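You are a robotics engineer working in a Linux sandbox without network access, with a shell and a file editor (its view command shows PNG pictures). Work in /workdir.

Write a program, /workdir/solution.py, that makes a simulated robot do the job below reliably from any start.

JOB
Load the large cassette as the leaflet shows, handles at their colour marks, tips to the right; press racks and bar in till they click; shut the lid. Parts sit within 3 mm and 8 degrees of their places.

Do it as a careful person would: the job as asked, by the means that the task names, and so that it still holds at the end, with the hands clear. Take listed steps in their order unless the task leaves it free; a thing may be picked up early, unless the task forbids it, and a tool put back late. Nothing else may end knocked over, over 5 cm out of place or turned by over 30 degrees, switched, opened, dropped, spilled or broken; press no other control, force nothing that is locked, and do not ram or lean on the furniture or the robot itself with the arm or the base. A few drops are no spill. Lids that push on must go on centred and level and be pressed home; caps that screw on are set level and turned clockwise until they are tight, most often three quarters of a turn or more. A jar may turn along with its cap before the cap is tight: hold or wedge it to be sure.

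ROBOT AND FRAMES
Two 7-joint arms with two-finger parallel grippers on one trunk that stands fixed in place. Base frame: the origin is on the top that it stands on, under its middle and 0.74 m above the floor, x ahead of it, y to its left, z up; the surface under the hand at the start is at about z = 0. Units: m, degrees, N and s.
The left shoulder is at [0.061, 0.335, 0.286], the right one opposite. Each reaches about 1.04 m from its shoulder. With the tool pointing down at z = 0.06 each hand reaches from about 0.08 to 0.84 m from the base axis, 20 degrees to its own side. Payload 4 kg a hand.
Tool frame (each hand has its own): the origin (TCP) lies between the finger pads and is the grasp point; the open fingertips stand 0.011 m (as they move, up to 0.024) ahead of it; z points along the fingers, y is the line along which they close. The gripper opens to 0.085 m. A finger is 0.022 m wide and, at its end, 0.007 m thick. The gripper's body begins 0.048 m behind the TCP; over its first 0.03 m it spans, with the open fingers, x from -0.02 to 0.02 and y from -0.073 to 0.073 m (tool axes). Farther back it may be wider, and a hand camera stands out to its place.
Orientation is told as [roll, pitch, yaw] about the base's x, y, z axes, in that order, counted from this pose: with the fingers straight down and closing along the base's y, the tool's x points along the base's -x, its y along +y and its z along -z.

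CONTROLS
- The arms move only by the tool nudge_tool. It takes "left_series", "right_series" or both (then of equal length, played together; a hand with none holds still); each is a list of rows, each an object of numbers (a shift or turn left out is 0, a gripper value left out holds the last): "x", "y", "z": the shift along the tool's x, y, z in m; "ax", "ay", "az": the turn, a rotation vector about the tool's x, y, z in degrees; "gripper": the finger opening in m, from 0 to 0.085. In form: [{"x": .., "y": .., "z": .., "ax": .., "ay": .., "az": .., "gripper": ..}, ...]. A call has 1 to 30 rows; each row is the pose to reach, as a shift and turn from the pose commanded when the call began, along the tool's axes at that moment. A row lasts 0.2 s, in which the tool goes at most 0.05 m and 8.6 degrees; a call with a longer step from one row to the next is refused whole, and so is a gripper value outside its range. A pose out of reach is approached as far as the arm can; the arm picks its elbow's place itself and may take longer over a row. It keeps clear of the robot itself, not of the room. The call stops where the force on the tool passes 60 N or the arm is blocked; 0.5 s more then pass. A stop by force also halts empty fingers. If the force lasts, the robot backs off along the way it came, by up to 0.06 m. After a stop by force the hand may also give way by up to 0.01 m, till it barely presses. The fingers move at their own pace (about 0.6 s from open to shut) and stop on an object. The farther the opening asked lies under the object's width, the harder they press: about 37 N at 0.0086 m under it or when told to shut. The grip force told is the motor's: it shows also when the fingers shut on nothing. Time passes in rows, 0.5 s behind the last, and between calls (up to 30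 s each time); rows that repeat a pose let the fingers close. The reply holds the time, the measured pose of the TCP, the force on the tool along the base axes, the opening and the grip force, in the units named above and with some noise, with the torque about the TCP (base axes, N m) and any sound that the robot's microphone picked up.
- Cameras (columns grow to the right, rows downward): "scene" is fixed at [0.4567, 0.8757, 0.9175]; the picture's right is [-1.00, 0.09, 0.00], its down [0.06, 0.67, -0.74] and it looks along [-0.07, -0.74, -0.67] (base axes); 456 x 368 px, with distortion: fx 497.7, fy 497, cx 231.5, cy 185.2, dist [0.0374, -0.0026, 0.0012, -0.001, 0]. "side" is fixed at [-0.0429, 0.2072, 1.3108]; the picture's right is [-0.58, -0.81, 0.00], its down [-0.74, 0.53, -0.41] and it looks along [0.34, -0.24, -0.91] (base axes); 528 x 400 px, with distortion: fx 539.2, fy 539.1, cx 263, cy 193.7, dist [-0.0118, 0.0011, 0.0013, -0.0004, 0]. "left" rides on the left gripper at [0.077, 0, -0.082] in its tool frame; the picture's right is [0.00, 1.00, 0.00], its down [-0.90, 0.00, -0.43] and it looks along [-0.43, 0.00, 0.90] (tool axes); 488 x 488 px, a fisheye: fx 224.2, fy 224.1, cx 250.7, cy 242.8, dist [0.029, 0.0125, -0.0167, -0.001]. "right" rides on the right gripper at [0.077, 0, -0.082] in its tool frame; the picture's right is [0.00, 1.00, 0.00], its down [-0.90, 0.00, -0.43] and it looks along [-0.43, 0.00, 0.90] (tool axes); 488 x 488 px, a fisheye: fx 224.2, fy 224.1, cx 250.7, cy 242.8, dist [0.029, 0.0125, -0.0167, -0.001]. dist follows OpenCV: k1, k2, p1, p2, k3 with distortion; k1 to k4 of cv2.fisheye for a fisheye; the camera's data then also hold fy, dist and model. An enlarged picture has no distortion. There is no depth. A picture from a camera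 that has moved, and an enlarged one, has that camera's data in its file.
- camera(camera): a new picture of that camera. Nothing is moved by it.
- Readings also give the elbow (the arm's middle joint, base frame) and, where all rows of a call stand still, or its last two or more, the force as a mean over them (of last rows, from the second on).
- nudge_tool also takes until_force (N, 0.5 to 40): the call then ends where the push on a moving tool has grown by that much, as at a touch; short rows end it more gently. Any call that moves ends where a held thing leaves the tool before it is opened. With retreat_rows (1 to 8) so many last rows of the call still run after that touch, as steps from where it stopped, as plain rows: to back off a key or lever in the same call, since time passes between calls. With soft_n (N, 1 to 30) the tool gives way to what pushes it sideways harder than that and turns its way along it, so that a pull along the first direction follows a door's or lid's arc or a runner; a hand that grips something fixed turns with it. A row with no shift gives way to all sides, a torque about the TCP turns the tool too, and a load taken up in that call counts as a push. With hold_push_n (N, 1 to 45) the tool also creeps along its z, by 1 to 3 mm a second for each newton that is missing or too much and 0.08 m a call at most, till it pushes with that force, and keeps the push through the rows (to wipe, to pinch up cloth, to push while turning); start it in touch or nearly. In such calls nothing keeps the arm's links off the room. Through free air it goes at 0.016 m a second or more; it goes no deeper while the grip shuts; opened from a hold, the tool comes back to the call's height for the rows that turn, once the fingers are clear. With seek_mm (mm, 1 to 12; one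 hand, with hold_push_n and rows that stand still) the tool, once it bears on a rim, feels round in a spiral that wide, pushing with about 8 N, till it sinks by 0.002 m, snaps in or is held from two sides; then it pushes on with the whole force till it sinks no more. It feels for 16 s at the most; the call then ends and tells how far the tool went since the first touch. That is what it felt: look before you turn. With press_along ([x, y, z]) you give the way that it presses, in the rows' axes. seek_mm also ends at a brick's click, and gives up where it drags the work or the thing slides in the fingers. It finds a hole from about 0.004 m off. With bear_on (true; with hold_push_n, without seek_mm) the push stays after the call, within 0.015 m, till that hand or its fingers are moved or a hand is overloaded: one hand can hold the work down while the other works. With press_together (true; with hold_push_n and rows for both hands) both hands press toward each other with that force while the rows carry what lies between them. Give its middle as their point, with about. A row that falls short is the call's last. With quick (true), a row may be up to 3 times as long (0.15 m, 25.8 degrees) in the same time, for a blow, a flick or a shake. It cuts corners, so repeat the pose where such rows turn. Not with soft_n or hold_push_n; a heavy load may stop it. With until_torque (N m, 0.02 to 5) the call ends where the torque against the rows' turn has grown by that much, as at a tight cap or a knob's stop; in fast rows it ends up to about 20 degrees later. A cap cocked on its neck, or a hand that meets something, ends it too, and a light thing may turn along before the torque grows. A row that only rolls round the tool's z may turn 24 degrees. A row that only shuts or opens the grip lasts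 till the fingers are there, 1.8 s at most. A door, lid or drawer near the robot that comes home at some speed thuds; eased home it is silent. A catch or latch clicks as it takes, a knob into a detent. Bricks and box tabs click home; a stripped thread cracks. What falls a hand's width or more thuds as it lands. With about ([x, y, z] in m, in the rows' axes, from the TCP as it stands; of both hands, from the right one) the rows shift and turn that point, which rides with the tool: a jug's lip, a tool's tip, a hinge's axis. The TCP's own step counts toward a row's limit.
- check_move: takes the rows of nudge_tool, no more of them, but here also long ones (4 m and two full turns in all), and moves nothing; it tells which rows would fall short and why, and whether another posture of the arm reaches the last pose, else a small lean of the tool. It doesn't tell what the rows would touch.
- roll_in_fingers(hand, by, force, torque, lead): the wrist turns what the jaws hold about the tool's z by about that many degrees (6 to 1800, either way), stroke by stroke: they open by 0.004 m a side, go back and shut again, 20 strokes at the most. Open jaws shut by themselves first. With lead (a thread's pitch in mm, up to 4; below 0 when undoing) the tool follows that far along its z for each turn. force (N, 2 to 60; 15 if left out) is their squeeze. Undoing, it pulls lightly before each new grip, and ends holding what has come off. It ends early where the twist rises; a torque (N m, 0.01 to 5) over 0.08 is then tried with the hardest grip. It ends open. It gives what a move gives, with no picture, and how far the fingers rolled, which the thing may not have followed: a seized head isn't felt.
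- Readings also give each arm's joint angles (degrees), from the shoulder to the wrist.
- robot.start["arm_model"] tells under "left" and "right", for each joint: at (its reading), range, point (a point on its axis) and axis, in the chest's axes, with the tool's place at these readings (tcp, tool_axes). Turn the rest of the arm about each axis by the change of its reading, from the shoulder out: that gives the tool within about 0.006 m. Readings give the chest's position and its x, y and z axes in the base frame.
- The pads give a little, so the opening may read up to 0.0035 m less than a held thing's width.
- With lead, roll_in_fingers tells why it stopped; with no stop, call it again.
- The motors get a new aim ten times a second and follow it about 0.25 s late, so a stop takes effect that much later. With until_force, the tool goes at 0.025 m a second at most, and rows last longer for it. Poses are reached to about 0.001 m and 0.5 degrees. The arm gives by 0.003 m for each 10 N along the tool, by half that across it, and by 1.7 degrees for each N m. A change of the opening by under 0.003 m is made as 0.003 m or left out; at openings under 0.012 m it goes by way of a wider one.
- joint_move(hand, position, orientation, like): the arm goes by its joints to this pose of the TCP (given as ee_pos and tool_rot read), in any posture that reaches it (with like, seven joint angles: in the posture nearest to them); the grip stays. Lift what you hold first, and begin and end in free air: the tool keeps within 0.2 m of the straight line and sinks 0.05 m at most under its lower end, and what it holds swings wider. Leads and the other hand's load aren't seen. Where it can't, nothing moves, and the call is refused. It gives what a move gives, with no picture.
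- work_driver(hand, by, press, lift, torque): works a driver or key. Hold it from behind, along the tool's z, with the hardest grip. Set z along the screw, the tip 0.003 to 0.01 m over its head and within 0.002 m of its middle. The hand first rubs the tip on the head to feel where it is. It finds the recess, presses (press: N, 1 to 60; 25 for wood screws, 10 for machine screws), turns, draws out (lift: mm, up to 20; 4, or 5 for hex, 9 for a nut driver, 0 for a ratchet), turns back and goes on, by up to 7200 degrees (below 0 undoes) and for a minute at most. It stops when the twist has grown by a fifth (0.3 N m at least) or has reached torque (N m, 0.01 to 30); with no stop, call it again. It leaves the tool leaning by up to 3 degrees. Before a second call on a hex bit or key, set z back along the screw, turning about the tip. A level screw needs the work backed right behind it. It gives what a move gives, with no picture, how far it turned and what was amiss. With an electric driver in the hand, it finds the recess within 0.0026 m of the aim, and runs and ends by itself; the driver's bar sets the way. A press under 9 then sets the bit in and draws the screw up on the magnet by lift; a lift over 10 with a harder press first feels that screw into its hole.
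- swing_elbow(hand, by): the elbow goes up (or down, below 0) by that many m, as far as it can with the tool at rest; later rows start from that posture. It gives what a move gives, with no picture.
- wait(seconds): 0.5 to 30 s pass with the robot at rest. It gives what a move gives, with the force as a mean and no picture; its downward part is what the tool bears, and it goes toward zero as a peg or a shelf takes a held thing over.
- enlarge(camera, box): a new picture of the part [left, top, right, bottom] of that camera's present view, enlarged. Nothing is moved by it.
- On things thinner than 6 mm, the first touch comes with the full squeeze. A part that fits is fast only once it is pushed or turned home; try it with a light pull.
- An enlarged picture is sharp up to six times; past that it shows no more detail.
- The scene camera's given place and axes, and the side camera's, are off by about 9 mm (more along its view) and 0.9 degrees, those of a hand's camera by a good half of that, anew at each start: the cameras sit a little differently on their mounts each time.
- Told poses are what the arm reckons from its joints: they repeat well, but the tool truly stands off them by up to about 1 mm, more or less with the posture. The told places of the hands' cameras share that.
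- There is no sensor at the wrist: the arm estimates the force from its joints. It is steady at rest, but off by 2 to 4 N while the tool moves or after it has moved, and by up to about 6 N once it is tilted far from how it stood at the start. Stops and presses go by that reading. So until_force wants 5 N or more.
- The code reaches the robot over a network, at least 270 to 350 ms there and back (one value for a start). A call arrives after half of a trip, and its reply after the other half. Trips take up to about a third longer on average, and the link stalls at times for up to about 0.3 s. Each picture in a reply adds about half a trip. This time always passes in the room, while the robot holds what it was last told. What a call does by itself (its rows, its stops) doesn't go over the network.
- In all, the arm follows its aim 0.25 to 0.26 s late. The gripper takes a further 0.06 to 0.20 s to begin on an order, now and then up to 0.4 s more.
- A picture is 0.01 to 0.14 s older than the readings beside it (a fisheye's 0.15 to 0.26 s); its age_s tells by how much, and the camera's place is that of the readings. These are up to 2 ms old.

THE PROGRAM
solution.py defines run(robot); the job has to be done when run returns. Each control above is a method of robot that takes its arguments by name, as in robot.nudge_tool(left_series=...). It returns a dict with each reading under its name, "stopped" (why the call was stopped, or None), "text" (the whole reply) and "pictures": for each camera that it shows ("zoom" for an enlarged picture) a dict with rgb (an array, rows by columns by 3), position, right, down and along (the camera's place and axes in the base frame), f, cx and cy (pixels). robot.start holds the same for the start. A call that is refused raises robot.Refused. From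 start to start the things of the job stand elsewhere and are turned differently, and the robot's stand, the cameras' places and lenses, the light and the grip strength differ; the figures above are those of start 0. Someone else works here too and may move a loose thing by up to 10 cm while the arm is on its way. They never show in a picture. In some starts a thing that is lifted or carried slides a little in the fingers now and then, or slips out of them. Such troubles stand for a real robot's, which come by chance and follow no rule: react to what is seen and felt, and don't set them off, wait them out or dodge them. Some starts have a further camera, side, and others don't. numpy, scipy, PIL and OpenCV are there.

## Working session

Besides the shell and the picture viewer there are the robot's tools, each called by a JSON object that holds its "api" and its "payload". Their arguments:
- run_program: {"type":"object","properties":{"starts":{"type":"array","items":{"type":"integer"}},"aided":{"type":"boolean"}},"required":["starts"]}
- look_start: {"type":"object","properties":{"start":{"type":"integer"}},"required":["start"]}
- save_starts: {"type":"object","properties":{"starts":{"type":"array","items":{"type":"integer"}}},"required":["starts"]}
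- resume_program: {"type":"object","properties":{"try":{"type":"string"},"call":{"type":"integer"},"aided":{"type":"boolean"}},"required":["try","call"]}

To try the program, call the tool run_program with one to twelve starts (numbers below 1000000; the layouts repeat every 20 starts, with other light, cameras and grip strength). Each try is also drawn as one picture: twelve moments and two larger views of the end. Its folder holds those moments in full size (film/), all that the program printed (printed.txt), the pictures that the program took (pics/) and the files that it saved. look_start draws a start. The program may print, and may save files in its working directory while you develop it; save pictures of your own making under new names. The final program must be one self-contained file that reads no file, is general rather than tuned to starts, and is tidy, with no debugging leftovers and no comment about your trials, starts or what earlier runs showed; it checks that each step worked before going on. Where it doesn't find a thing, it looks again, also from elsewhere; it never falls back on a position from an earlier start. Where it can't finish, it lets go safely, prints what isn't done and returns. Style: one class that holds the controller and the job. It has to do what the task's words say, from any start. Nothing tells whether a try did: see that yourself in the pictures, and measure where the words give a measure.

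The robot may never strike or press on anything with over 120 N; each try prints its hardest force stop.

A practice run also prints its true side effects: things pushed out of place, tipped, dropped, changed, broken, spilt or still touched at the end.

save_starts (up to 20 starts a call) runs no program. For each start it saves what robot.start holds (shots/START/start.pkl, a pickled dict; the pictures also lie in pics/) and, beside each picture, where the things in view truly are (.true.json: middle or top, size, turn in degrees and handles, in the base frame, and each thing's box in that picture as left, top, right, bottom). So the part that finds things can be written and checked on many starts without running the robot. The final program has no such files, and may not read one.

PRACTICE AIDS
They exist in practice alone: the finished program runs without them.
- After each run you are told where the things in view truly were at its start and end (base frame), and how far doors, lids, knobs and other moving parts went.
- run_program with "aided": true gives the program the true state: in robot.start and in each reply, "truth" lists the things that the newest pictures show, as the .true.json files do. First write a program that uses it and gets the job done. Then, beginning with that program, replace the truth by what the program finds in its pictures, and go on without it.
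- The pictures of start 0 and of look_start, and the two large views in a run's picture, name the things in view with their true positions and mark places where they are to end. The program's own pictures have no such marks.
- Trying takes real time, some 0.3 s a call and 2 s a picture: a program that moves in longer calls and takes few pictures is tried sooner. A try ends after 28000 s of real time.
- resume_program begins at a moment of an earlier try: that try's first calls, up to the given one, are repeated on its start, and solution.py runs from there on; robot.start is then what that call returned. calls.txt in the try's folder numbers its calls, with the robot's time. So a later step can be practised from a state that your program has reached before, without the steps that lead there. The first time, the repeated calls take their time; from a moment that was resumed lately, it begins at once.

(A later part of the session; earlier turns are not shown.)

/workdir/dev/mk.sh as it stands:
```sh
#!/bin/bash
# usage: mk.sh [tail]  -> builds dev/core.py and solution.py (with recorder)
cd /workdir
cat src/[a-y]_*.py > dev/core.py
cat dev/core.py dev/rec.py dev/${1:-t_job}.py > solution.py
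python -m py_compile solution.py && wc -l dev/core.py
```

```bash
cd /workdir; cat src/d_find.py src/e_plan.py
```

```text
    # ------------------------------------------------------------------ looking round

    def survey(self):
        """Look over all the table from above; note the cassette, the parts and the free room."""
        self.survey_views = []
        for x, y in SURVEY_SPOTS:
            self.go_see(grid((x - 0.27, x, x + 0.27), (y - 0.12, y + 0.12), [0]), 0.48)
            self.survey_views.append(self.look())
        if not self.spot_cassette(self.survey_views):
            raise RuntimeError("the cassette is not to be seen")
        for part in reversed(self.parts):
            if part.pose is None:
                part.pose = next(iter(self.spot(part, self.survey_views)), None)
        self.place_rest()
        self.map_room()

    def place_rest(self):
        """Take the instrument rest to lie under the six handles, if they lie side by side."""
        poses = np.array([part.pose for part in self.instruments
                          if part.pose is not None and part.seat is None])
        if len(poses) == 6:
            along = np.linalg.svd(poses[:, :2, 0])[2][0]
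            middle = poses[:, :3, 3].mean(0)
            if length(poses[:, :3, 3] - middle).max() < 0.11:
                self.rest = frame(middle * (1, 1, 0), bearing(along) * Z)

    def map_room(self):
        """Space is empty where a ray has passed on its way to the table or to a low, known thing."""
        cells = ROOM_CORNER + CELL * np.indices(ROOM_CELLS).reshape(3, -1).T
        empty = (cells[:, 2] > CEILING) | (self.distance(cells, [self.lid_solid()]) < 0.04)
        for view in self.survey_views:
            known = self.cover(view, self.loose_solids(), 0.02)
            bare = cv2.blur(((view.table | known) & ~view.blind).astype(np.float32), (9, 9)) > 0.5
            empty |= lookup(~grown(~bare | view.blind, 6), self.project(view, cells))
        empty = np.maximum.accumulate(empty.reshape(ROOM_CELLS), axis=2)
        self.room = CELL * (ndimage.distance_transform_edt(empty)
                            - (ndimage.distance_transform_edt(~empty) - 1).clip(0))

    def tray_points(self):
        return moved(self.cassette, grid((-0.1, 0, 0.1), (-0.088, 0, 0.088), [FLOOR]))

    def calibrate(self):
        """Learn how the camera sits on the hand from views of the cassette from all sides."""
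        facing = bearing(self.cassette[:3, 3] - SHOULDER) + 180
        twists = np.array([-100, 0, 100]) * np.copysign(1, -self.twist(self.tool))
        views = []
        for twist, aside in zip(twists, (-0.04, 0.04, 0)):
            above = moved(self.cassette, [(aside, -0.01, 0.28)])[0]
            self.travel(frame(above, (facing + twist) * Z) @ DOWN @ frame(-0.03 * X))
            views.append(self.look(self.tray_points()))
        self.go_see(self.tray_points(), 0.22)
        views.append(self.look(self.tray_points()))
        self.fit_cassette(views, calibrate=True)
        if self.fit_cassette(views, calibrate=True) < 0.7:
            self.mount_error = np.eye(4)
            raise RuntimeError("the views of the cassette do not agree")

    def track_cassette(self, views):
        """Follow the cassette, and what lies in it, in views; False if it isn't about there."""
        before = self.cassette
        if self.fit_cassette(views) < 0.55:
            self.cassette = before
            return False
        self.carry_contents(before)
        return True

    def carry_contents(self, before):
        for part in self.parts:
            if part.seat is not None and part.pose is not None:
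                part.pose = self.cassette @ inverse(before) @ part.pose

    def find_cassette(self):
        """Get two close views of the cassette, searching for it if it has been moved."""
        for attempt in range(4):
            views = []
            for _ in range(2):
                self.go_see(self.tray_points(), 0.22 + 0.03 * attempt, views)
                views.append(self.look(self.tray_points()))
            if self.track_cassette(views):
                return views
            before = self.cassette
            self.go_see(self.tray_points(), 0.4)
            if not self.spot_cassette([self.look()]):
                self.survey()
            self.carry_contents(before)
        raise RuntimeError("the cassette is not to be made out")

    @staticmethod
    def points_round(part, margin):
        reach = part.shape.half[0] + margin + (0.02 if part.shape is HANDLE else 0)
        level = frame(part.pose[:3, 3], bearing(part.pose[:3, 0]) * Z)
        return moved(level, grid(np.linspace(-reach, reach, 5), (-margin, margin), [0]))

    def inspect(self, part):
        """Look closely at where a part is thought to be; False if it is not about there."""
        self.go_see(self.points_round(part, 0.012), 0.22)
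        views = [self.look(self.points_round(part, 0.07))]
        if not self.measure(part, views, search=True):
            return False
        self.go_see(self.points_round(part, 0.012), 0.22, views)
        views.append(self.look(self.points_round(part, 0.07)))
        if not self.measure(part, views):
            return False
        if part.shape is HANDLE and part.seat is None:
            self.find_tip(part, views)
            for other in self.instruments:
                if other is not part and other.pose is not None and not self.in_tray(other):
                    self.measure(other, views, least_share=0.75)
            self.place_rest()
        return True

    def in_tray(self, part):
        """Whether a part lies in the cassette or on it."""
        return (part.pose is not None
                and (abs(inverse(self.cassette) @ part.pose)[:2, 3] < (0.102, 0.09)).all())

    def find(self, part):
        """Measure a part's pose: where it was, else round about there, else anywhere."""
        searches = [self.survey_views, None]
        if part.pose is not None:
            if self.inspect(part):
                return
            self.go_see(self.points_round(part, 0.1), 0.36)
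            searches[0] = [self.look()]
        for views in searches:
            if views is None:
                self.survey()
            for part.pose in self.spot(part, views or self.survey_views):
                if self.inspect(part):
                    return
        part.pose = part.seat = None
        raise RuntimeError(f"the {part.name} is not to be seen")

    # ------------------------------------------------------------------ choosing how to handle a part

    def seats(self, part):
        """The poses, in the cassette's frame, in which a part is in its place."""
        if part.shape is HANDLE:
            return frame([(HANDLE_X, ROWS[self.marks.index(part.colour)], HANDLE_Z)])
        sides = [0]
        if part.shape is RACK:
            sides = [side for side in (-RACK_X, RACK_X) if not any(
                rack.done and rack is not part and rack.seat[0, 3] * side > 0
                for rack in self.racks)]
        return np.array([frame((side, 0, part.seat_height), yaw * Z)
                         for side in sides for yaw in (-90, 90)])

    def is_due(self, part):
        """Whether all that belongs under a part is in its place."""
        return all(other.done for other in self.parts if other.seat_height < part.seat_height)

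    def side_grasps(self, part):
        """Tool poses in a part's frame that take it across from above, their costs and its width."""
        roll = self.attitude(part, part.pose)
        width, height = 2 * abs(about(X, roll)[1:3, 1:3]) @ part.shape.half[1:]
        if part.shape is HANDLE:
            middle, places, leans = 0.01, np.r_[-0.054, -0.015:0.021:0.005], np.arange(-28, 29, 7)
        else:
            middle, places, leans = 0, np.linspace(-0.05, 0.05, 5), [0]
        place, lean, pitch, flip = grid(places, leans, np.arange(-40, 41, 10), (0, 180)).T
        depth = 0.0075 if roll else min(height - 0.0005 * (part.shape is BAR), 0.0105)
        tips = (max(height / 2 - depth, 0.0015 - part.pose[2, 3])
                + FINGER_HALF_WIDTH * np.sin(np.radians(abs(pitch))))
        grasps = (about(X, lean - roll) @ frame(np.outer(middle + place, X) + np.outer(tips, Z))
                  @ about(Y, pitch) @ about(Z, flip) @ DOWN @ frame(-self.fingertip(width) * Z))
        # The camera should see a good length of the part, from the fingers to its end.
        eyes, side = grasps @ self.mount, np.sign(grasps[:, 0, 0])
        near, far = (unit(np.outer(x, X) - eyes[:, :3, 3])
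                     for x in (middle + place + 0.015 * side, part.shape.half[0] * side))
        unseen = ((18 - np.degrees(length(far - near))).clip(0) / 4) ** 2
        unseen += 3 * ((far * eyes[:, :3, 2]).sum(1) < 0.66)
        off_centre = abs(place) / (0.025 if part.shape is HANDLE else 0.015)
        costs = (pitch / 20) ** 2 + (lean / 25) ** 2 + off_centre + unseen
        return grasps, costs + self.repeats(part, grasps), width

    @staticmethod
    def repeats(part, grasps):
        """What grasps cost for being like those that have been tried on a part already."""
        return sum(2 * (length(grasps[:, :3, 0] - tried[:3, 0]) < 0.3)
                   for tried in part.tried_grasps)

    def tooth_grasps(self, roll):
        """Tool poses in the frame of a rack that lies on its side, that take it by a tooth."""
        place, lean = grid((0, -0.025, 0.025), (10, 5, 0)).T
        corner = frame(np.outer(place, X) + 0.0037 * Z)
        return (corner @ about(X, -roll) @ about(Z, roll) @ DOWN @ about(Y, -lean)
                @ frame((FINGER_HALF_WIDTH, 0, -self.fingertip(TOOTH))),
                abs(place) / 0.01 + (10 - lean) / 10)

    def pick_stages(self, part, poses, opening):
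        balls, solids = self.hand_balls(opening), self.solids(without=part)
        return [(poses, balls, solids), (poses @ frame(-APPROACH * Z), balls, solids)]

    def put_stages(self, part, poses, opening):
        balls, solids = self.hand_balls(opening), self.solids(without=part)
        return [(poses, balls, solids), (frame(APPROACH * Z) @ poses, balls, solids)]

    def plan(self, part):
        """The easiest way on with a part: to its seat, or else to a free spot on the table.

        A plan has the grasp, the finger openings, and either the seat or the roll at which to
        set the part down and the grasp that is to follow.
        """
        roll = self.attitude(part, part.pose)
        grasps, costs, width = self.side_grasps(part)
        leeway = 0.003 if self.in_tray(part) else 0.0055
        grip = dict(width=width, opening=width + 2 * leeway, squeeze=0.0, seat=None)
        picks = self.burden(self.pick_stages(part, part.pose @ grasps, grip["opening"]))
        index = (costs + picks).argmin()
        plans = [SimpleNamespace(**grip, cost=(costs + picks)[index] + DETOUR * (1 + part.detours),
                                 grasp=grasps[index], roll=roll, then=None)]
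        if roll == 0 and self.is_due(part):
            seats = self.seats(part)
            if part.shape is HANDLE:
                seats = seats @ about(X, np.arange(-14, 15, 7))
            which, how = grid(range(len(seats)), range(len(grasps))).astype(int).T
            puts = self.put_stages(part, self.cassette @ seats[which] @ grasps[how], width + 0.005)
            costs = costs[how] + 10 * abs(seats[which, 2, 1])
            index, cost = self.easiest(costs + picks[how], puts)
            plans.append(SimpleNamespace(**grip | dict(seat=seats[which[index]]), cost=cost,
                                         grasp=grasps[how[index]], roll=0, then=None))
            # On the bare table the fingers cannot lean to the side.
            index, cost = self.easiest(costs + 1000 * abs(grasps[how, 2, 1]), puts)
            plans[0].then, plans[0].cost = grasps[how[index]], plans[0].cost + cost
        elif part.shape is RACK and abs(roll) == 90:
            grasps, costs = self.tooth_grasps(roll)
            index, cost = self.easiest(costs + self.repeats(part, grasps),
                                       self.pick_stages(part, part.pose @ grasps, 0.018))
            plans[0].then = about(X, roll) @ grasps[0]
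            plans.append(SimpleNamespace(width=TOOTH, opening=0.018, squeeze=0.008, seat=None,
                                         cost=cost, grasp=grasps[index], roll=roll / 5, then=None))
        elif roll:
            plans[0].roll = roll - np.copysign(50, roll)
        return min(plans, key=lambda plan: plan.cost)

    def free_spot(self, part):
        """A pose on the table where the held part can be set down and taken up again."""
        plan = part.plan
        spots = grid(np.arange(0.16, 0.7, 0.035), np.arange(-0.7, 0.35, 0.035), [0],
                     np.arange(0, 360, 15))
        levels = frame(spots[:, :3], spots[:, 3:] * Z)
        ends = 0.103 if part.shape is HANDLE else part.shape.half[0]
        spine = moved(levels, np.outer(np.linspace(-ends, ends, 7), X) + 0.008 * Z)
        space = np.minimum(self.room_distance(spine),
                           self.distance(spine, self.solids(without=part)[1:])).min(1)
        levels, space = levels[space > 0.025], space[space > 0.025]
        if not len(levels):
            raise RuntimeError("no free spot on the table")
        rolled = about(X, plan.roll)
        poses = levels @ frame(abs(rolled[2, :3]) @ part.shape.half * Z) @ rolled
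        then = DOWN @ frame(-0.02 * Z) if plan.then is None else plan.then
        stages = (self.pick_stages(part, poses @ self.grasp, plan.opening)
                  + self.pick_stages(part, frame(0.01 * Z) @ levels @ then, 0.025))
        costs = 2 * length(poses[:, :3, 3] - self.tool[:3, 3]) + 60 * (0.06 - space).clip(0)
        return poses[self.easiest(costs, stages)[0]]
```

```bash
cd /workdir; cat src/f_do.py src/g_job.py; cat dev/ed.py dev/ev.sh dev/sh.sh
```

```text
    # ------------------------------------------------------------------ handling a part

    def holds(self):
        return self.reading["right_grip_width"] > self.opening + 0.003

    def pick(self, part):
        """Take a part as planned, after a last look at it, and lift it."""
        plan = part.plan
        self.travel(part.pose @ plan.grasp @ frame(-APPROACH * Z))
        self.set_fingers(plan.opening)
        view = self.look(self.points_round(part, 0.02))
        pose, overlap, _ = self.fit(part, part.pose, [view], self.level_slack(part.pose), 0.008)
        change = offset(part.pose, pose)
        if overlap < 0.65 or length(change[:3]) > 0.008 or length(change[3:]) > 6:
            raise RuntimeError(f"the {part.name} is no longer where it was")
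        part.pose, goal = pose, pose @ plan.grasp
        self.glide(goal @ frame(-0.03 * Z), step=0.015)
        self.feel(goal, 9)
        if length(offset(goal, self.tool)[:3]) > 0.004:
            raise RuntimeError(f"the fingers met something by the {part.name}")
        self.set_fingers(plan.squeeze)
        if abs(self.reading["right_grip_width"] + 0.0004 - plan.width) > 0.0024:
            raise RuntimeError(f"the fingers missed the {part.name}")
        self.held, self.grasp, part.seat, part.presses = part, plan.grasp, None, 0
        lifted = frame(0.012 * Z) @ goal
        self.glide(lifted, lifted @ frame(-0.04 * Z), step=0.01)
        self.check_grasp()

    def check_grasp(self):
        """Look how the held part sits in the fingers now; returns the view."""
        part = self.held
        view = self.look(moved(self.tool, grid((-0.04, 0.11), (-0.08, 0.08), (0, 0.06))))
        axes = abs(self.grasp[:3, :3])
        turns = axes @ (0.7, 4, 0.7) * (0.01 if part.shape is HANDLE else 1, 1, 1)
        pose, overlap, _ = self.fit(part, part.pose, [view],
                                    np.r_[axes @ (0.005, 0.001, 0.002), turns],
                                    0.07 * (1 - axes[0, 1]))
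        if not self.holds():
            raise RuntimeError(f"the {part.name} has slipped out")
        if overlap > 0.65:
            part.pose, self.grasp = pose, inverse(pose) @ view.told @ inverse(self.mount)
        return view

    def let_go(self, opening):
        """Open the fingers a little and draw them back along themselves."""
        self.set_fingers(opening)
        self.held = None
        self.glide(self.tool @ frame(-0.02 * Z), step=0.005)
        self.glide(self.tool @ frame(-0.03 * Z))

    def set_aside(self):
        """Set the held part down on a free spot of the table, rolled as planned."""
        part, plan = self.held, self.held.plan
        spot = self.free_spot(part)
        self.travel(frame(APPROACH * Z) @ spot @ self.grasp)
        self.check_grasp()
        self.glide(frame(0.015 * Z) @ spot @ self.grasp, step=0.015)
        self.feel(spot @ self.grasp, 7)
        self.let_go(plan.opening)
        part.detours += plan.then is not None
        lying = about(X, 90 * round(plan.roll / 90))
        part.pose = frame((*spot[:2, 3], abs(lying[2, :3]) @ part.shape.half),
                          bearing(spot[:3, 0]) * Z) @ lying

    def insert(self):
        """Bring the held part to its seat, measuring both on the way, and press it home."""
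        part, plan = self.held, self.held.plan

        def above_seat(height, across=0.0, along=0.0, tilt=0.0):
            return (self.cassette @ frame((0, across, height)) @ plan.seat
                    @ frame(along * X, tilt * Y) @ self.grasp)

        aside = 0.0
        if part.shape is HANDLE:
            # Its mark, which has the same colour, must not show right behind the handle.
            jaws = (plan.seat @ self.grasp)[:3, 1]
            parallax = (APPROACH + HANDLE_Z - FLOOR) * jaws[2] / jaws[1]
            aside = np.copysign(max(0.022 - abs(parallax), 0), parallax - 0.001)
        self.travel(above_seat(APPROACH, aside))
        self.clicked = False
        if not self.track_cassette([self.check_grasp()]):
            raise RuntimeError("the cassette is no longer where it was")
        balls = self.hand_balls(plan.width)
        gaps = self.distance(moved(above_seat(0), balls[:, :3]), self.solids(without=part))
        if (gaps - balls[:, 3]).min() < -0.004:
            raise RuntimeError(f"the {part.name} has slid too far in the fingers")
        self.glide(above_seat(0.04), above_seat(0.02), step=0.01)
        if part.shape is not HANDLE:
            # It only just fits between two stops: one end goes in first and finds its stop.
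            stops = 0.0106 if part.shape is BAR else 0.005
            self.glide(above_seat(0.02, 0, -0.0035, 4.5), above_seat(stops + 0.0015, 0, -0.0035, 4.5),
                       above_seat(stops + 0.0015, 0, 0.003, 4.5),
                       above_seat(stops - 0.0025, 0, 0.0027), step=0.002)
            self.grasp = frame(0.0027 * X) @ self.grasp
        idle_force, self.tray_in_doubt = self.force[2], True
        self.feel(above_seat(-0.0005), 8)
        if self.tool[2, 3] - above_seat(0)[2, 3] > 0.005:
            raise RuntimeError(f"the {part.name} does not go in")
        if part.shape is not HANDLE:
            self.press(idle_force)
            part.done = self.clicked
        part.pose, part.seat = self.cassette @ plan.seat, plan.seat
        self.let_go(plan.width + 0.005)

    def press_on(self, spots, solids):
        """Press with the shut fingertips on the handiest of some spots; True if it clicked.

        A spot is a level frame. The hand leans only about its y axis, so as not to tip a rack.
        """
        spot, lean, yaw = grid(range(len(spots)), np.arange(-40, 41, 10), (0, 90, 180, 270)).T
        turns = about(Y, lean) @ about(Z, yaw) @ DOWN
        edges = np.sign(turns[:, 2, :2].round(3)) * (FINGER_HALF_WIDTH - 0.001, 0.006)
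        poses = (spots[spot.astype(int)] @ turns
                 @ frame(np.c_[edges, np.full(len(edges), -self.fingertip(0))]))
        above = frame(0.003 * Z) @ poses
        best, _ = self.easiest((lean / 15) ** 2, [(above, self.hand_balls(0), solids)])
        self.set_fingers(0)
        self.travel(frame(0.03 * Z) @ poses[best])
        idle_force, self.clicked = self.force[2], False
        self.feel(frame(-0.004 * Z) @ poses[best], 6)
        self.press(idle_force)
        self.glide(frame(0.04 * Z) @ self.tool)
        return self.clicked

    def in_place(self, part):
        """Whether a part, as last measured, is well within the tolerance of a seat."""
        for seat in self.seats(part):
            error = offset(self.cassette @ seat, part.pose)
            if (abs(error[0]) < (0.0026 if part.done else 0.002) and length(error[1:3]) < 0.003
                    and length(error[4:]) < 4):
                part.seat = seat
                return self.attitude(part, part.pose) == 0
        return False

    def review(self):
        """Look into the cassette and note which of the instruments in it are in their places."""
        views = self.find_cassette()
        for part in self.instruments:
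            if part.seat is not None and not self.bar.done:
                part.done = self.measure(part, views) and self.in_place(part)
        self.tray_in_doubt = False

    def advance(self, part):
        """Take a part, however it lies, one step nearer to its place."""
        self.find(part)
        if not (self.in_place(part) and self.is_due(part)) or part.presses > 1:
            part.plan = self.plan(part)
            part.tried_grasps.append(part.plan.grasp)
            self.pick(part)
            if part.plan.seat is None:
                self.set_aside()
            else:
                self.insert()
        elif part.shape is HANDLE:
            part.done = True
        else:
            part.presses += 1
            self.tray_in_doubt = True
            part.done = self.press_on(part.pose @ frame([part.shape.half * Z]), self.solids(part))

    def back_off(self):
        """After a setback: note whether a part is still held, and draw the hand back."""
        self.tray_in_doubt = True
        if self.held and not self.holds():
            last = self.held.pose
            self.held.pose = frame((*last[:2, 3], 0.01), bearing(last[:3, 0]) * Z)
            self.held = None
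        if not self.held and self.holds():
            self.set_fingers(min(self.reading["right_grip_width"] + 0.006, WIDE_OPEN))
        if self.tool[2, 3] < 0.12:
            away = 0.01 * (self.tool[2, :3] if self.held else -Z)
            self.nudge([np.r_[count * away, 0, 0, 0] for count in range(1, 6)])

    # ------------------------------------------------------------------ the lid

    def find_lid(self):
        """Measure how far the lid is open by its tab; returns the tab's pose."""
        tab = self.new_part("tab", "teal", TAB, 0)
        angles = np.arange(0, LID_OPEN + 9, 2)
        poses = self.lid_pose(angles) @ frame(-0.1905 * Y)
        views = []
        for distance in (0.2, 0.3, 0.3):
            points = moved(self.lid_pose(self.lid_angle), grid((-0.04, 0.04), (-0.19, -0.21), [0]))
            self.go_see(points, distance, views)
            views.append(self.look(None if views else points))
            view = views[-1]
            layer = self.layer(tab, poses[0], view)
            best = np.argmax([self.overlap(tab, pose, *layer)[0] for pose in poses])
            pose, overlap, _ = self.fit(tab, poses[best], [view], (0.004, 0.001, 0.004, 1, 1, 1))
            if overlap > 0.6:
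                hinged = moved(inverse(self.lid_pose(0)), [pose[:3, 3]])[0]
                self.lid_angle = np.degrees(np.arctan2(hinged[2], -hinged[1]))
                return pose
        raise RuntimeError("the lid's tab is not to be seen")

    def swing_lid(self):
        """Pinch the tab by its sides and lead the lid down along its arc."""
        shares = np.linspace(0, 1, 26)
        lids = self.lid_pose(self.lid_angle + shares * (5 - self.lid_angle))
        first, last, flip = grid(np.arange(-40, 61, 10), np.arange(-50, 41, 10), (-90, 90)).T
        leans = first + np.outer(shares, last - first)
        turns = (self.cassette * (1, 1, 1, 0) + np.diag([0, 0, 0, 1])) @ about(X, leans)
        pinch = frame(-0.004 * Y + 0.0175 * Z) @ about(Z, flip) @ DOWN
        paths = frame(moved(lids, [-0.196 * Y])) @ turns @ pinch
        balls, solids = self.hand_balls(0.05), self.solids(lid=False)
        stages = [(paths[0] @ frame(-0.04 * Z), balls, solids)]
        stages += [(poses, balls, solids + [box(lid, (0, -0.092, 0), (0.102, 0.09, 0.001))])
                   for poses, lid in zip(paths[::5], lids[::5])]
        twists = self.twist(paths)
        costs = (first / 30) ** 2 + (last / 30) ** 2 + 50 * (abs(np.diff(twists, axis=0)).max(0) > 90)
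        path = paths[:, self.easiest(costs, stages)[0]]
        self.set_fingers(0.064)
        self.travel(path[0] @ frame(-0.04 * Z))
        if self.feel(path[0], 8):
            raise RuntimeError("the fingers met something")
        self.set_fingers(0.035)
        if not self.holds():
            raise RuntimeError("the fingers missed the tab")
        self.follow(path[1:])
        self.lid_angle, self.clicked = 3, False
        self.set_fingers(0.064)
        self.glide(self.tool @ frame(-0.05 * Z))
        self.latched = self.clicked

    def shut_lid(self):
        """Take the lid one step nearer to being shut; True once it is seen to be."""
        if self.lid_angle > 60:
            self.find_cassette()
        tab = self.find_lid()
        if self.lid_angle > 12:
            self.swing_lid()
        elif not self.latched:
            spots = frame(moved(tab, [(0, 0.02, 0.002)]), np.outer(np.arange(0, 180, 15), Z))
            self.latched = self.press_on(spots, self.solids(lid=False))
        else:
            return True
        return False

    # ------------------------------------------------------------------ the job

    def get_ready(self):
        self.park_left_arm()
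        self.go_home()
        self.survey()
        self.calibrate()
        return True

    def load(self, count):
        """Take the next step in loading the cassette; True once so many parts are in place."""
        if self.reading["right_joint angles"][5] < 0:
            self.go_home()
        if self.tray_in_doubt:
            self.review()
        elif self.held:
            self.set_aside()
        else:
            # The end rows come first, since there the hand must lean over the next row.
            by_colour = {part.colour: part for part in self.instruments}
            order = [by_colour[self.marks[row]] for row in (0, 5, 4, 3, 2, 1)]
            waiting = [part for part in self.racks + order + [self.bar] if not part.done]
            astray = [part for part in waiting if self.in_tray(part)]
            self.advance(max(astray, key=lambda part: part.pose[2, 3], default=waiting[0]))
        return sum(part.done for part in self.parts) >= count

    def attempt(self, step, *arguments):
        """Take a step and return its result; if it goes wrong, back off."""
        try:
            return step(*arguments)
        except Exception as setback:
            print(f"Setback: {setback}")
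            self.back_off()
            return False

    def persist(self, step, *arguments):
        """Repeat a step until it has reached its goal; False if it never does."""
        return any(self.attempt(step, *arguments) for _ in range(ATTEMPTS))

    def drop_off(self):
        """Lower the held part onto whatever is beneath it, and let go of it."""
        for _ in range(6):
            if self.feel(frame(-0.08 * Z) @ self.tool, 7):
                break
        self.let_go(self.held.plan.opening)

    def withdraw(self):
        """Leave the hand empty and clear of the work."""
        for step in (self.set_aside, self.drop_off):
            if self.held:
                self.attempt(step)
        self.attempt(self.rise)

    def do_job(self):
        """Load the cassette and shut it, or else tell what is left undone."""
        done = (self.persist(self.get_ready)
                and all(self.persist(self.load, count + 1) for count in range(len(self.parts)))
                and self.persist(self.shut_lid))
        self.withdraw()
        if done:
            print("The cassette is loaded and shut.")
        else:
            undone = [f"the {part.name} is not in place" for part in self.parts if not part.done]
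            print("Not done:", "; ".join(undone + ["the lid is not latched"]) + ".")
def sub(path, old, new, count=1):
    s=open(path).read()
    assert s.count(old)>=1, (path, old)
    if count==1: assert s.count(old)==1, (path, old, s.count(old))
    open(path,'w').write(s.replace(old,new))
def cut(path, start, end, new):
    s=open(path).read(); assert s.count(start)==1,(path,start,s.count(start)); a=s.index(start); b=s.index(end,a) if end else len(s)
    open(path,'w').write(s[:a]+new+s[b:])
B,C,D,E_,F,G,A=['/workdir/src/'+n for n in('b_arm.py','c_see.py','d_find.py','e_plan.py','f_do.py','g_job.py','a_head.py')]
#!/bin/bash
# ev.sh RUN START [from] [n] : events
grep -n -E ">> (advance|insert|set_a|press|survey|swing)|!! (pick|insert|set_aside|find|shut_lid|review|press_on) |in_place.*False \[\[|  plan |heard" /workdir/runs/$1_start$2/trace.txt | sed -E -e 's/ instrument//' -e 's/plan ([a-z ]*) P\([^)]*\) -> plan/plan/' -e 's/in_place ([a-z ]*) P\([^)]*\) -> False/off \1/' -e 's/#([0-9]*) .*(heard.*)/#\1 \2/' -e 's/0\.([0-9]{3})[0-9]/.\1/g' -e 's/([0-9])\.[0-9]([ )])/\1\2/g' -e 's/seat=P\(([^ ]*) [^ ]* [^ ]* (y[^ ]*) [^ ]* (r[^)]*)\)/seat \1 \2 \3/' -e 's/ +/ /g' -e 's/, /,/g' | awk -F: -v a=${3:-0} '$1>=a' | head -${4:-60} | cut -c1-130
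#!/bin/bash
# sh.sh RUN START from to : compact trace lines
sed -n "$3,$4p" /workdir/runs/$1_start$2/trace.txt | grep -v "enlarge\|camera" | sed -e 's/q \[[^]]*\]//' -e 's/instrument//' -e 's/stopped in row \([0-9]*\) (right hand): \(.\{0,30\}\)[^|]*/STOP\1 \2/' -e 's/right hand out of reach[^|]*/oor/' -e 's/, /,/g' -e 's/ nudge//' | cut -c1-${5:-150}
```

```bash
cd /workdir; dev/mk.sh
```

```text
1548 dev/core.py
```

{"api": "run_program", "payload": {"starts": [3,4,6,9,5,7], "aided": true}}

```text
start 3: the program ran to its end; ended at 793 s after 403 calls; force stops 0; side effects: none; picture: runs/015_start3/film.png
truly, at the start (base frame, m): large steel cassette middle [0.346, -0.418, 0.018], turned -6.0 degrees; blue mirror middle [0.361, -0.218, 0.019], turned -92.0 degrees; yellow probe middle [0.425, -0.216, 0.019], turned -92.0 degrees; red scaler middle [0.266, -0.21, 0.019], turned -92.0 degrees; green plugger middle [0.393, -0.215, 0.019], turned -92.0 degrees; purple burnisher middle [0.298, -0.211, 0.019], turned -92.0 degrees; black spatula middle [0.329, -0.216, 0.019], turned -92.0 degrees; notched rack middle [0.265, -0.582, 0.009], turned -101.0 degrees; notched rack middle [0.157, -0.648, 0.006], turned 100.0 degrees; orange holding bar middle [0.452, -0.609, 0.005], turned 142.0 degrees; large cassette lid middle [0.359, -0.291, 0.125], turned to 112.0 degrees (shut 0.0, open 112.0); leaflet middle [0.608, -0.194, 0.133], turned -96.0 degrees; instrument rest middle [0.345, -0.199, 0.01], turned -92.0 degrees; red waste tray middle [0.28, 0.06, 0.014], turned -90.0 degrees; green trap lid middle [0.29, 0.25, 0.107], turned -90.0 degrees; mouth prop middle [0.35, -0.95, 0.129], turned 110.0 degrees
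truly, at the end (base frame, m): large steel cassette middle [0.347, -0.417, 0.018], turned -5.0 degrees; blue mirror middle [0.36, -0.356, 0.019], turned -5.0 degrees; yellow probe middle [0.353, -0.38, 0.019], turned -5.0 degrees; red scaler middle [0.351, -0.405, 0.019], turned -5.0 degrees; green plugger middle [0.348, -0.43, 0.019], turned -5.0 degrees; purple burnisher middle [0.346, -0.455, 0.019], turned -5.0 degrees; black spatula middle [0.346, -0.48, 0.019], turned -6.0 degrees; notched rack middle [0.311, -0.414, 0.015], turned 175.0 degrees; notched rack middle [0.384, -0.421, 0.015], turned -6.0 degrees; orange holding bar middle [0.347, -0.417, 0.029], turned -6.0 degrees; large cassette lid middle [0.347, -0.42, 0.037], turned to -0.0 degrees (shut 0.0, open 112.0); instrument rest middle [0.349, -0.199, 0.01], turned -92.0 degrees; leaflet middle [0.608, -0.194, 0.133], turned -96.0 degrees; clogged strainer middle [0.26, 0.415, 0.04], turned -90.0 degrees; green trap lid middle [0.29, 0.25, 0.107], turned -90.0 degrees
truly, parts that move: large cassette lid turns from 0 (shut) to 112 (open) degrees: 112 at the start, -0 to 112 on the way, -0 at the end; ultraviolet cabinet door turns from 0 (shut) to 110 (open) degrees: 0 at the start, 0 to 0 on the way, 0 at the end
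Setback: the holding bar does not go in
The cassette is loaded and shut.
t=793 picks=212211112

start 4: the program ran to its end; ended at 1194 s after 665 calls; force stops 0; side effects: none; picture: runs/015_start4/film.png
truly, at the start (base frame, m): large steel cassette middle [0.259, -0.565, 0.018], turned 5.0 degrees; blue mirror middle [0.351, -0.346, 0.019], turned -91.0 degrees; yellow probe middle [0.415, -0.342, 0.019], turned -91.0 degrees; red scaler middle [0.255, -0.34, 0.019], turned -91.0 degrees; green plugger middle [0.383, -0.341, 0.019], turned -91.0 degrees; purple burnisher middle [0.287, -0.34, 0.019], turned -91.0 degrees; black spatula middle [0.319, -0.344, 0.019], turned -91.0 degrees; notched rack middle [0.213, -0.705, 0.009], turned -92.0 degrees; notched rack middle [0.061, -0.702, 0.006], turned 152.0 degrees; orange holding bar middle [0.339, -0.796, 0.005], turned -102.0 degrees; leaflet middle [0.587, -0.261, 0.133], turned -85.0 degrees; large cassette lid middle [0.248, -0.438, 0.125], turned to 112.0 degrees (shut 0.0, open 112.0); green trap lid middle [0.24, 0.1, 0.107], turned -90.0 degrees; red waste tray middle [0.23, -0.09, 0.014], turned -90.0 degrees; suction trap middle [0.24, 0.1, 0.049], turned -90.0 degrees; leaflet middle [0.574, 0.22, 0.133], turned -90.0 degrees
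truly, at the end (base frame, m): large steel cassette middle [0.261, -0.574, 0.018], turned 8.0 degrees; blue mirror middle [0.259, -0.51, 0.019], turned 7.0 degrees; yellow probe middle [0.259, -0.535, 0.019], turned 8.0 degrees; red scaler middle [0.261, -0.56, 0.019], turned 8.0 degrees; green plugger middle [0.264, -0.585, 0.019], turned 8.0 degrees; purple burnisher middle [0.267, -0.61, 0.019], turned 8.0 degrees; black spatula middle [0.274, -0.634, 0.019], turned 8.0 degrees; notched rack middle [0.298, -0.569, 0.015], turned -173.0 degrees; notched rack middle [0.224, -0.578, 0.015], turned 8.0 degrees; orange holding bar middle [0.261, -0.574, 0.029], turned 7.0 degrees; large cassette lid middle [0.261, -0.576, 0.037], turned to -0.0 degrees (shut 0.0, open 112.0); instrument rest middle [0.339, -0.327, 0.01], turned -91.0 degrees
truly, parts that move: large cassette lid turns from 0 (shut) to 112 (open) degrees: 112 at the start, -0 to 112 on the way, -0 at the end; ultraviolet cabinet door turns from 0 (shut) to 110 (open) degrees: 0 at the start, 0 to 0 on the way, 0 at the end
Setback: the black instrument is no longer where it was
Setback: the black instrument is no longer where it was
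Setback: the purple instrument is no longer where it was
Setback: the purple instrument is no longer where it was
The cassette is loaded and shut.
t=1194 picks=129412111

start 6: the program ran to its end; ended at 1418 s after 794 calls; force stops 0; side effects: none; picture: runs/015_start6/film.png
truly, at the start (base frame, m): large steel cassette middle [0.349, -0.199, 0.018], turned -170.0 degrees; blue mirror middle [0.261, 0.013, 0.019], turned -92.0 degrees; yellow probe middle [0.326, 0.015, 0.019], turned -92.0 degrees; red scaler middle [0.166, 0.021, 0.019], turned -92.0 degrees; green plugger middle [0.294, 0.016, 0.019], turned -92.0 degrees; purple burnisher middle [0.198, 0.02, 0.019], turned -92.0 degrees; black spatula middle [0.23, 0.015, 0.019], turned -92.0 degrees; notched rack middle [0.283, -0.532, 0.006], turned 112.0 degrees; notched rack middle [0.281, -0.367, 0.009], turned -116.0 degrees; orange holding bar middle [0.182, -0.444, 0.005], turned 82.0 degrees; large cassette lid middle [0.373, -0.324, 0.125], turned to 112.0 degrees (shut 0.0, open 112.0); leaflet middle [0.651, 0.093, 0.133], turned -94.0 degrees; mouth prop middle [0.35, -0.75, 0.129], turned 110.0 degrees; ultraviolet cabinet door middle [0.433, -0.824, 0.237], turned to 0.0 degrees (shut 0.0, open 110.0); instrument rest middle [0.245, 0.032, 0.01], turned -92.0 degrees
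truly, at the end (base frame, m): large steel cassette middle [0.349, -0.197, 0.018], turned -169.0 degrees; blue mirror middle [0.355, -0.259, 0.019], turned -169.0 degrees; yellow probe middle [0.355, -0.234, 0.019], turned -169.0 degrees; red scaler middle [0.349, -0.209, 0.019], turned -169.0 degrees; green plugger middle [0.345, -0.185, 0.019], turned -169.0 degrees; purple burnisher middle [0.341, -0.16, 0.019], turned -169.0 degrees; black spatula middle [0.332, -0.136, 0.019], turned -169.0 degrees; notched rack middle [0.312, -0.204, 0.015], turned -169.0 degrees; notched rack middle [0.385, -0.19, 0.015], turned 11.0 degrees; orange holding bar middle [0.349, -0.197, 0.029], turned -169.0 degrees; large cassette lid middle [0.348, -0.195, 0.037], turned to -0.0 degrees (shut 0.0, open 112.0); instrument rest middle [0.25, 0.032, 0.01], turned -92.0 degrees; green trap lid middle [0.29, 0.45, 0.107], turned -90.0 degrees; clogged strainer middle [0.26, 0.615, 0.04], turned -90.0 degrees; suction trap middle [0.29, 0.45, 0.049], turned -90.0 degrees
truly, parts that move: large cassette lid turns from 0 (shut) to 112 (open) degrees: 112 at the start, -0 to 112 on the way, -0 at the end; ultraviolet cabinet door turns from 0 (shut) to 110 (open) degrees: 0 at the start, 0 to 0 on the way, 0 at the end
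Setback: the fingers met something by the first rack
Setback: the fingers met something by the first rack
Setback: the fingers met something by the first rack
Setback: the fingers met something by the first rack
Setback: the fingers met something by the first rack
Setback: the fingers met something by the first rack
Setback: the fingers met something by the first rack
Setback: the fingers met something by the first rack
Setback: the fingers met something by the first rack
Setback: the fingers met something by the first rack
Setback: the fingers met something by the first rack
Setback: the fingers met something by the first rack
Setback: the black instrument is no longer where it was
Setback: the black instrument has slid too far in the fingers
Setback: the black instrument does not go in
The cassette is loaded and shut.
t=1418 picks=918311111

start 9: the program ran to its end; ended at 698 s after 383 calls; force stops 0; side effects: none; picture: runs/015_start9/film.png
truly, at the start (base frame, m): large steel cassette middle [0.438, -0.324, 0.018], turned -166.0 degrees; blue mirror middle [0.347, -0.047, 0.019], turned -106.0 degrees; yellow probe middle [0.41, -0.061, 0.019], turned -106.0 degrees; red scaler middle [0.256, -0.016, 0.019], turned -106.0 degrees; green plugger middle [0.379, -0.052, 0.019], turned -106.0 degrees; purple burnisher middle [0.287, -0.025, 0.019], turned -106.0 degrees; black spatula middle [0.317, -0.038, 0.019], turned -106.0 degrees; notched rack middle [0.184, -0.384, 0.006], turned -151.0 degrees; notched rack middle [0.155, -0.563, 0.006], turned -165.0 degrees; orange holding bar middle [0.386, -0.561, 0.005], turned 118.0 degrees; large cassette lid middle [0.469, -0.447, 0.125], turned to 112.0 degrees (shut 0.0,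 open 112.0); instrument rest middle [0.336, -0.025, 0.01], turned -106.0 degrees; mouth prop middle [0.35, -0.85, 0.129], turned 110.0 degrees; leaflet middle [0.598, 0.031, 0.133], turned -92.0 degrees; ultraviolet cabinet door middle [0.433, -0.924, 0.237], turned to 0.0 degrees (shut 0.0, open 110.0); red waste tray middle [0.28, 0.16, 0.014], turned -90.0 degrees
truly, at the end (base frame, m): large steel cassette middle [0.436, -0.316, 0.018], turned -166.0 degrees; blue mirror middle [0.444, -0.379, 0.019], turned -166.0 degrees; yellow probe middle [0.443, -0.354, 0.019], turned -166.0 degrees; red scaler middle [0.437, -0.329, 0.019], turned -166.0 degrees; green plugger middle [0.432, -0.305, 0.019], turned -166.0 degrees; purple burnisher middle [0.425, -0.281, 0.019], turned -166.0 degrees; black spatula middle [0.416, -0.257, 0.019], turned -166.0 degrees; notched rack middle [0.4, -0.325, 0.015], turned -166.0 degrees; notched rack middle [0.472, -0.308, 0.015], turned -166.0 degrees; orange holding bar middle [0.436, -0.316, 0.029], turned 13.0 degrees; large cassette lid middle [0.435, -0.314, 0.037], turned to -0.0 degrees (shut 0.0, open 112.0); instrument rest middle [0.34, -0.026, 0.01], turned -106.0 degrees; green trap lid middle [0.29, 0.35, 0.107], turned -90.0 degrees; clogged strainer middle [0.26, 0.515, 0.04], turned -90.0 degrees; leaflet middle [0.598, 0.031, 0.133], turned -92.0 degrees; suction trap middle [0.29, 0.35, 0.049], turned -90.0 degrees
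truly, parts that move: large cassette lid turns from 0 (shut) to 112 (open) degrees: 112 at the start, -0 to 112 on the way, -0 at the end; ultraviolet cabinet door turns from 0 (shut) to 110 (open) degrees: 0 at the start, 0 to 0 on the way, 0 at the end
Setback: the fingers missed the second rack
The cassette is loaded and shut.
t=698 picks=242111111

start 5: the program ran to its end; ended at 638 s after 344 calls; force stops 0; side effects: none; picture: runs/015_start5/film.png
truly, at the start (base frame, m): large steel cassette middle [0.342, -0.088, 0.018], turned -88.0 degrees; blue mirror middle [0.424, 0.125, 0.019], turned -87.0 degrees; yellow probe middle [0.487, 0.133, 0.019], turned -87.0 degrees; red scaler middle [0.328, 0.125, 0.019], turned -87.0 degrees; green plugger middle [0.455, 0.132, 0.019], turned -87.0 degrees; purple burnisher middle [0.36, 0.126, 0.019], turned -87.0 degrees; black spatula middle [0.392, 0.125, 0.019], turned -87.0 degrees; notched rack middle [0.389, -0.26, 0.006], turned 95.0 degrees; notched rack middle [0.473, -0.346, 0.006], turned -91.0 degrees; orange holding bar middle [0.211, -0.323, 0.005], turned -100.0 degrees; large cassette lid middle [0.47, -0.084, 0.125], turned to 112.0 degrees (shut 0.0, open 112.0); instrument rest middle [0.406, 0.143, 0.01], turned -87.0 degrees; leaflet middle [0.647, 0.176, 0.133], turned -88.0 degrees; red waste tray middle [0.28, 0.36, 0.014], turned -90.0 degrees
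truly, at the end (base frame, m): large steel cassette middle [0.339, -0.088, 0.018], turned -88.0 degrees; blue mirror middle [0.402, -0.092, 0.019], turned -88.0 degrees; yellow probe middle [0.377, -0.088, 0.019], turned -88.0 degrees; red scaler middle [0.352, -0.088, 0.019], turned -88.0 degrees; green plugger middle [0.327, -0.089, 0.019], turned -88.0 degrees; purple burnisher middle [0.302, -0.09, 0.019], turned -88.0 degrees; black spatula middle [0.277, -0.095, 0.019], turned -88.0 degrees; notched rack middle [0.34, -0.125, 0.015], turned 92.0 degrees; notched rack middle [0.338, -0.051, 0.015], turned -88.0 degrees; orange holding bar middle [0.339, -0.088, 0.029], turned 91.0 degrees; large cassette lid middle [0.337, -0.088, 0.037], turned to -0.0 degrees (shut 0.0, open 112.0); green trap lid middle [0.29, 0.55, 0.107], turned -90.0 degrees; suction trap middle [0.29, 0.55, 0.049], turned -90.0 degrees; instrument rest middle [0.408, 0.143, 0.01], turned -87.0 degrees; clogged strainer middle [0.26, 0.715, 0.04], turned -90.0 degrees
truly, parts that move: large cassette lid turns from 0 (shut) to 112 (open) degrees: 112 at the start, -0 to 112 on the way, -0 at the end; ultraviolet cabinet door turns from 0 (shut) to 110 (open) degrees: 0 at the start, 0 to 0 on the way, 0 at the end; ultraviolet cabinet power switch turns from 0 (shut) to 50 (open) degrees: -0 at the start, -0 to -0 on the way, -0 at the end
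The cassette is loaded and shut.
t=638 picks=221111111

start 7: the program ran to its end; ended at 819 s after 419 calls; force stops 0; side effects: none; picture: runs/015_start7/film.png
truly, at the start (base frame, m): large steel cassette middle [0.272, -0.133, 0.018], turned -4.0 degrees; blue mirror middle [0.243, 0.134, 0.019], turned -125.0 degrees; yellow probe middle [0.298, 0.101, 0.019], turned -125.0 degrees; red scaler middle [0.167, 0.193, 0.019], turned -125.0 degrees; green plugger middle [0.272, 0.12, 0.019], turned -125.0 degrees; purple burnisher middle [0.193, 0.175, 0.019], turned -125.0 degrees; black spatula middle [0.217, 0.153, 0.019], turned -125.0 degrees; notched rack middle [0.214, -0.259, 0.009], turned -96.0 degrees; notched rack middle [0.391, -0.289, 0.009], turned -96.0 degrees; orange holding bar middle [0.439, -0.353, 0.005], turned 102.0 degrees; leaflet middle [0.604, 0.201, 0.133], turned -85.0 degrees; large cassette lid middle [0.281, -0.006, 0.125], turned to 112.0 degrees (shut 0.0, open 112.0); red waste tray middle [0.28, 0.36, 0.014], turned -90.0 degrees; instrument rest middle [0.24, 0.159, 0.01], turned -125.0 degrees; green trap lid middle [0.29, 0.55, 0.107], turned -90.0 degrees
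truly, at the end (base frame, m): large steel cassette middle [0.272, -0.135, 0.018], turned -4.0 degrees; blue mirror middle [0.283, -0.073, 0.019], turned -3.0 degrees; yellow probe middle [0.275, -0.098, 0.019], turned -3.0 degrees; red scaler middle [0.275, -0.123, 0.019], turned -3.0 degrees; green plugger middle [0.273, -0.148, 0.019], turned -3.0 degrees; purple burnisher middle [0.272, -0.173, 0.019], turned -4.0 degrees; black spatula middle [0.273, -0.198, 0.019], turned -4.0 degrees; notched rack middle [0.309, -0.138, 0.015], turned 176.0 degrees; notched rack middle [0.235, -0.133, 0.015], turned -4.0 degrees; orange holding bar middle [0.272, -0.135, 0.029], turned 176.0 degrees; large cassette lid middle [0.272, -0.138, 0.037], turned to -0.0 degrees (shut 0.0, open 112.0); green trap lid middle [0.29, 0.55, 0.107], turned -90.0 degrees; suction trap middle [0.29, 0.55, 0.049], turned -90.0 degrees; clogged strainer middle [0.26, 0.715, 0.04], turned -90.0 degrees; instrument rest middle [0.24, 0.159, 0.01], turned -125.0 degrees
truly, parts that move: large cassette lid turns from 0 (shut) to 112 (open) degrees: 112 at the start, -0 to 112 on the way, -0 at the end; ultraviolet cabinet door turns from 0 (shut) to 110 (open) degrees: 0 at the start, 0 to 0 on the way, 0 at the end; ultraviolet cabinet power switch turns from 0 (shut) to 50 (open) degrees: -0 at the start, -0 to -0 on the way, -0 at the end
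Setback: the black instrument is no longer where it was
Setback: the black instrument is no longer where it was
Setback: stopped in row 13 (right hand): the held thing left the tool; the commanded pose is now the measured one
The cassette is loaded and shut.
t=819 picks=116211111
```

```bash
cd /workdir/dev; ls ../runs/015_start6; ./ev.sh 015 6 0 110
```

```text
calls.txt
film
film.png
log.pkl
pics
printed.txt
solution.py
trace.txt
4:>> survey []
35:>> advance [first rack P(.284 -.542 .011 y-157 p-0 r-90)]
45: plan c=8 seat=None roll=-18 g=P(-.000 -.024 .014 y135 p90 r135) 
53: !! pick the fingers met something by the first rack
64:>> advance [first rack P(.281 -.532 .006 y-157 p0 r-90)]
75: plan c=10 seat=None roll=-18 g=P(-.000 -.024 .014 y135 p90 r135) 
82: !! pick the fingers met something by the first rack
93:>> advance [first rack P(.281 -.532 .006 y-157 p-0 r-90)]
104: plan c=12 seat=None roll=-18 g=P(-.000 -.024 .014 y135 p90 r135) 
111: !! pick the fingers met something by the first rack
122:>> advance [first rack P(.281 -.532 .006 y-157 p-0 r-90)]
133: plan c=14 seat=None roll=-18 g=P(-.000 -.024 .014 y135 p90 r135) 
140: !! pick the fingers met something by the first rack
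151:>> advance [first rack P(.281 -.532 .006 y-157 p-0 r-90)]
162: plan c=16 seat=None roll=-18 g=P(-.000 -.024 .014 y135 p90 r135) 
169: !! pick the fingers met something by the first rack
180:>> advance [first rack P(.281 -.532 .006 y-157 p-0 r-90)]
191: plan c=18 seat=None roll=-18 g=P(-.000 -.024 .014 y135 p90 r135) 
198: !! pick the fingers met something by the first rack
209:>> advance [first rack P(.281 -.532 .006 y-157 p-0 r-90)]
220: plan c=20 seat=None roll=-18 g=P(-.000 -.024 .014 y135 p90 r135) 
227: !! pick the fingers met something by the first rack
238:>> advance [first rack P(.281 -.532 .006 y-157 p-0 r-90)]
249: plan c=22 seat=None roll=-18 g=P(-.000 -.024 .014 y135 p90 r135) 
256: !! pick the fingers met something by the first rack
267:>> advance [first rack P(.281 -.531 .006 y-157 p-0 r-90)]
278: plan c=24 seat=None roll=-18 g=P(-.000 -.024 .014 y135 p90 r135) 
285: !! pick the fingers met something by the first rack
296:>> advance [first rack P(.281 -.532 .006 y-157 p-0 r-90)]
307: plan c=26 seat=None roll=-18 g=P(-.000 -.024 .014 y135 p90 r135) 
314: !! pick the fingers met something by the first rack
325:>> advance [first rack P(.281 -.532 .006 y-157 p0 r-90)]
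336: plan c=28 seat=None roll=-18 g=P(-.000 -.024 .014 y135 p90 r135) 
343: !! pick the fingers met something by the first rack
354:>> advance [first rack P(.281 -.532 .006 y-157 p-0 r-90)]
365: plan c=30 seat=None roll=-18 g=P(-.000 -.024 .014 y135 p90 r135) 
373: !! pick the fingers met something by the first rack
384:>> advance [first rack P(.281 -.531 .006 y-157 p-0 r-90)]
395: plan c=28 seat=None roll=-90 g=P(-.054 -.024 .000 y-10 p-0 r-90) 
407:>> set_aside []
417:>> advance [first rack P(.475 -.455 .006 y-135 p0 r-90)]
427: plan c=14 seat=None roll=-90 g=P(.000 -.022 .000 y180 p0 r90) 
438:>> set_aside []
448:>> advance [first rack P(.475 -.455 .006 y150 p0 r-90)]
457: plan c=22 seat=None roll=-90 g=P(-.008 -.024 .000 y160 p-0 r90) 
468:>> set_aside []
478:>> advance [first rack P(.510 -.455 .006 y-165 p0 r-90)]
487: plan c=24 seat=None roll=-18 g=P(-.000 -.021 .018 y90 p80 r180) 
498:>> set_aside []
510:>> advance [first rack P(.580 -.490 .008 y165 p0 r0)]
519: plan c=1 seat .037 y90 r0 roll=0 g=P(-.008 .000 .024 y180 p-20 r180) 
530:>> insert []
544:#321 heard: snap
557:>> advance [second rack P(.279 -.522 .004 y-158 p0 r-0)]
568: plan c=4 seat -.037 y90 r0 roll=0 g=P(-.015 .000 .023 y180 p-40 r180) 
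581:>> insert []
595:#357 heard: snap
607:>> advance [black P(.226 .049 .009 y87 p0 r0)]
622: plan c=4 seat -.015 y0 r-14 roll=0 g=P(-.003 .005 .020 y-175 p-19 r-165) 
633:>> insert []
653: off black [[-2.9,-0.4,0.0,-0.0,0.0,0.5]] 
654:>> advance [black P(.355 -.133 .019 y-168 p-0 r-0)]
670: off black [[-6.2,-0.5,-0.0,-0.0,0.0,0.3]] 
671: plan c=4 seat -.015 y0 r0 roll=0 g=P(-.048 .009 .018 y4 p8 r151) 
678: !! pick the black is no longer where it was
690: off black [[-12.3,-0.5,-0.0,-0.0,-0.0,-0.2]] 
691:>> advance [black P(.364 -.132 .019 y-169 p0 r0)]
700: off black [[-15.4,-0.7,-0.0,-0.0,0.0,0.1]] 
701: plan c=6 seat -.015 y0 r0 roll=0 g=P(-.044 .008 .016 y-0 p0 r152) 
713:>> insert []
732: off black [[4.0,-0.6,-0.0,0.0,0.0,-0.2]] 
733:>> advance [black P(.346 -.133 .019 y-168 p-0 r-0)]
742: off black [[2.6,-1.2,-0.0,-0.0,-0.0,-0.3]] 
743: plan c=5 seat -.015 y0 r0 roll=0 g=P(-.007 .010 .018 y-164 p-26 r-148) 
754:>> insert []
773: off black [[7.4,-0.9,0.0,-0.0,-0.0,-0.1]] 
774:>> advance [black P(.343 -.134 .019 y-168 p0 r-0)]
783: off black [[8.3,-2.2,0.0,0.0,-0.0,0.3]] 
784: plan c=20 seat -.015 y0 r14 roll=0 g=P(-.012 .010 .018 y-164 p-26 r-148) 
796:>> insert []
814: off black [[13.1,-0.9,-0.0,-0.0,-0.0,-0.6]] 
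815:>> advance [black P(.337 -.135 .019 y-169 p0 r-0)]
824: off black [[12.8,-1.1,-0.0,-0.0,-0.0,-0.5]] 
825: plan c=15 seat -.015 y0 r0 roll=0 g=P(-.007 .010 .018 y15 p26 r148) 
838:>> insert []
843: !! insert the black has slid too far in the fingers
854:>> set_aside []
865:>> advance [black P(.545 -.350 .005 y-90 p0 r0)]
880: plan c=8 seat -.015 y0 r0 roll=0 g=P(-.005 .000 .020 y180 p0 r180) 
892:>> insert []
900: !! insert the black does not go in
910:>> set_aside []
921:>> advance [black P(.440 .070 .005 y-75 p0 r0)]
936: plan c=8 seat -.015 y0 r0 roll=0 g=P(-.039 .000 .022 y-0 p-10 r180) 
948:>> insert []
970:>> advance [blue P(.263 .033 .019 y88 p-0 r-0)]
983: plan c=3 seat -.015 y0 r14 roll=0 g=P(.010 -.006 .017 y180 p0 r159) 
995:>> insert []
1018:>> advance [yellow P(.326 .031 .019 y88 p-0 r-0)]
1030: plan c=0 seat -.015 y0 r0 roll=0 g=P(.010 -.002 .018 y180 p0 r173) 
1041:>> insert []
1064:>> advance [red P(.167 .036 .019 y88 p0 r-0)]
1075: plan c=0 seat -.015 y0 r0 roll=0 g=P(.010 -.002 .018 y180 p0 r173) 
1086:>> insert []
1111:>> advance [green P(.297 .033 .019 y88 p-0 r0)]
1122: plan c=0 seat -.015 y0 r0 roll=0 g=P(.010 -.002 .018 y180 p0 r173) 
1133:>> insert []
1160:>> advance [purple P(.201 .035 .019 y88 p0 r0)]
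1169: plan c=1 seat -.015 y0 r0 roll=0 g=P(.001 .000 .021 y180 p-20 r180) 
1180:>> insert []
```

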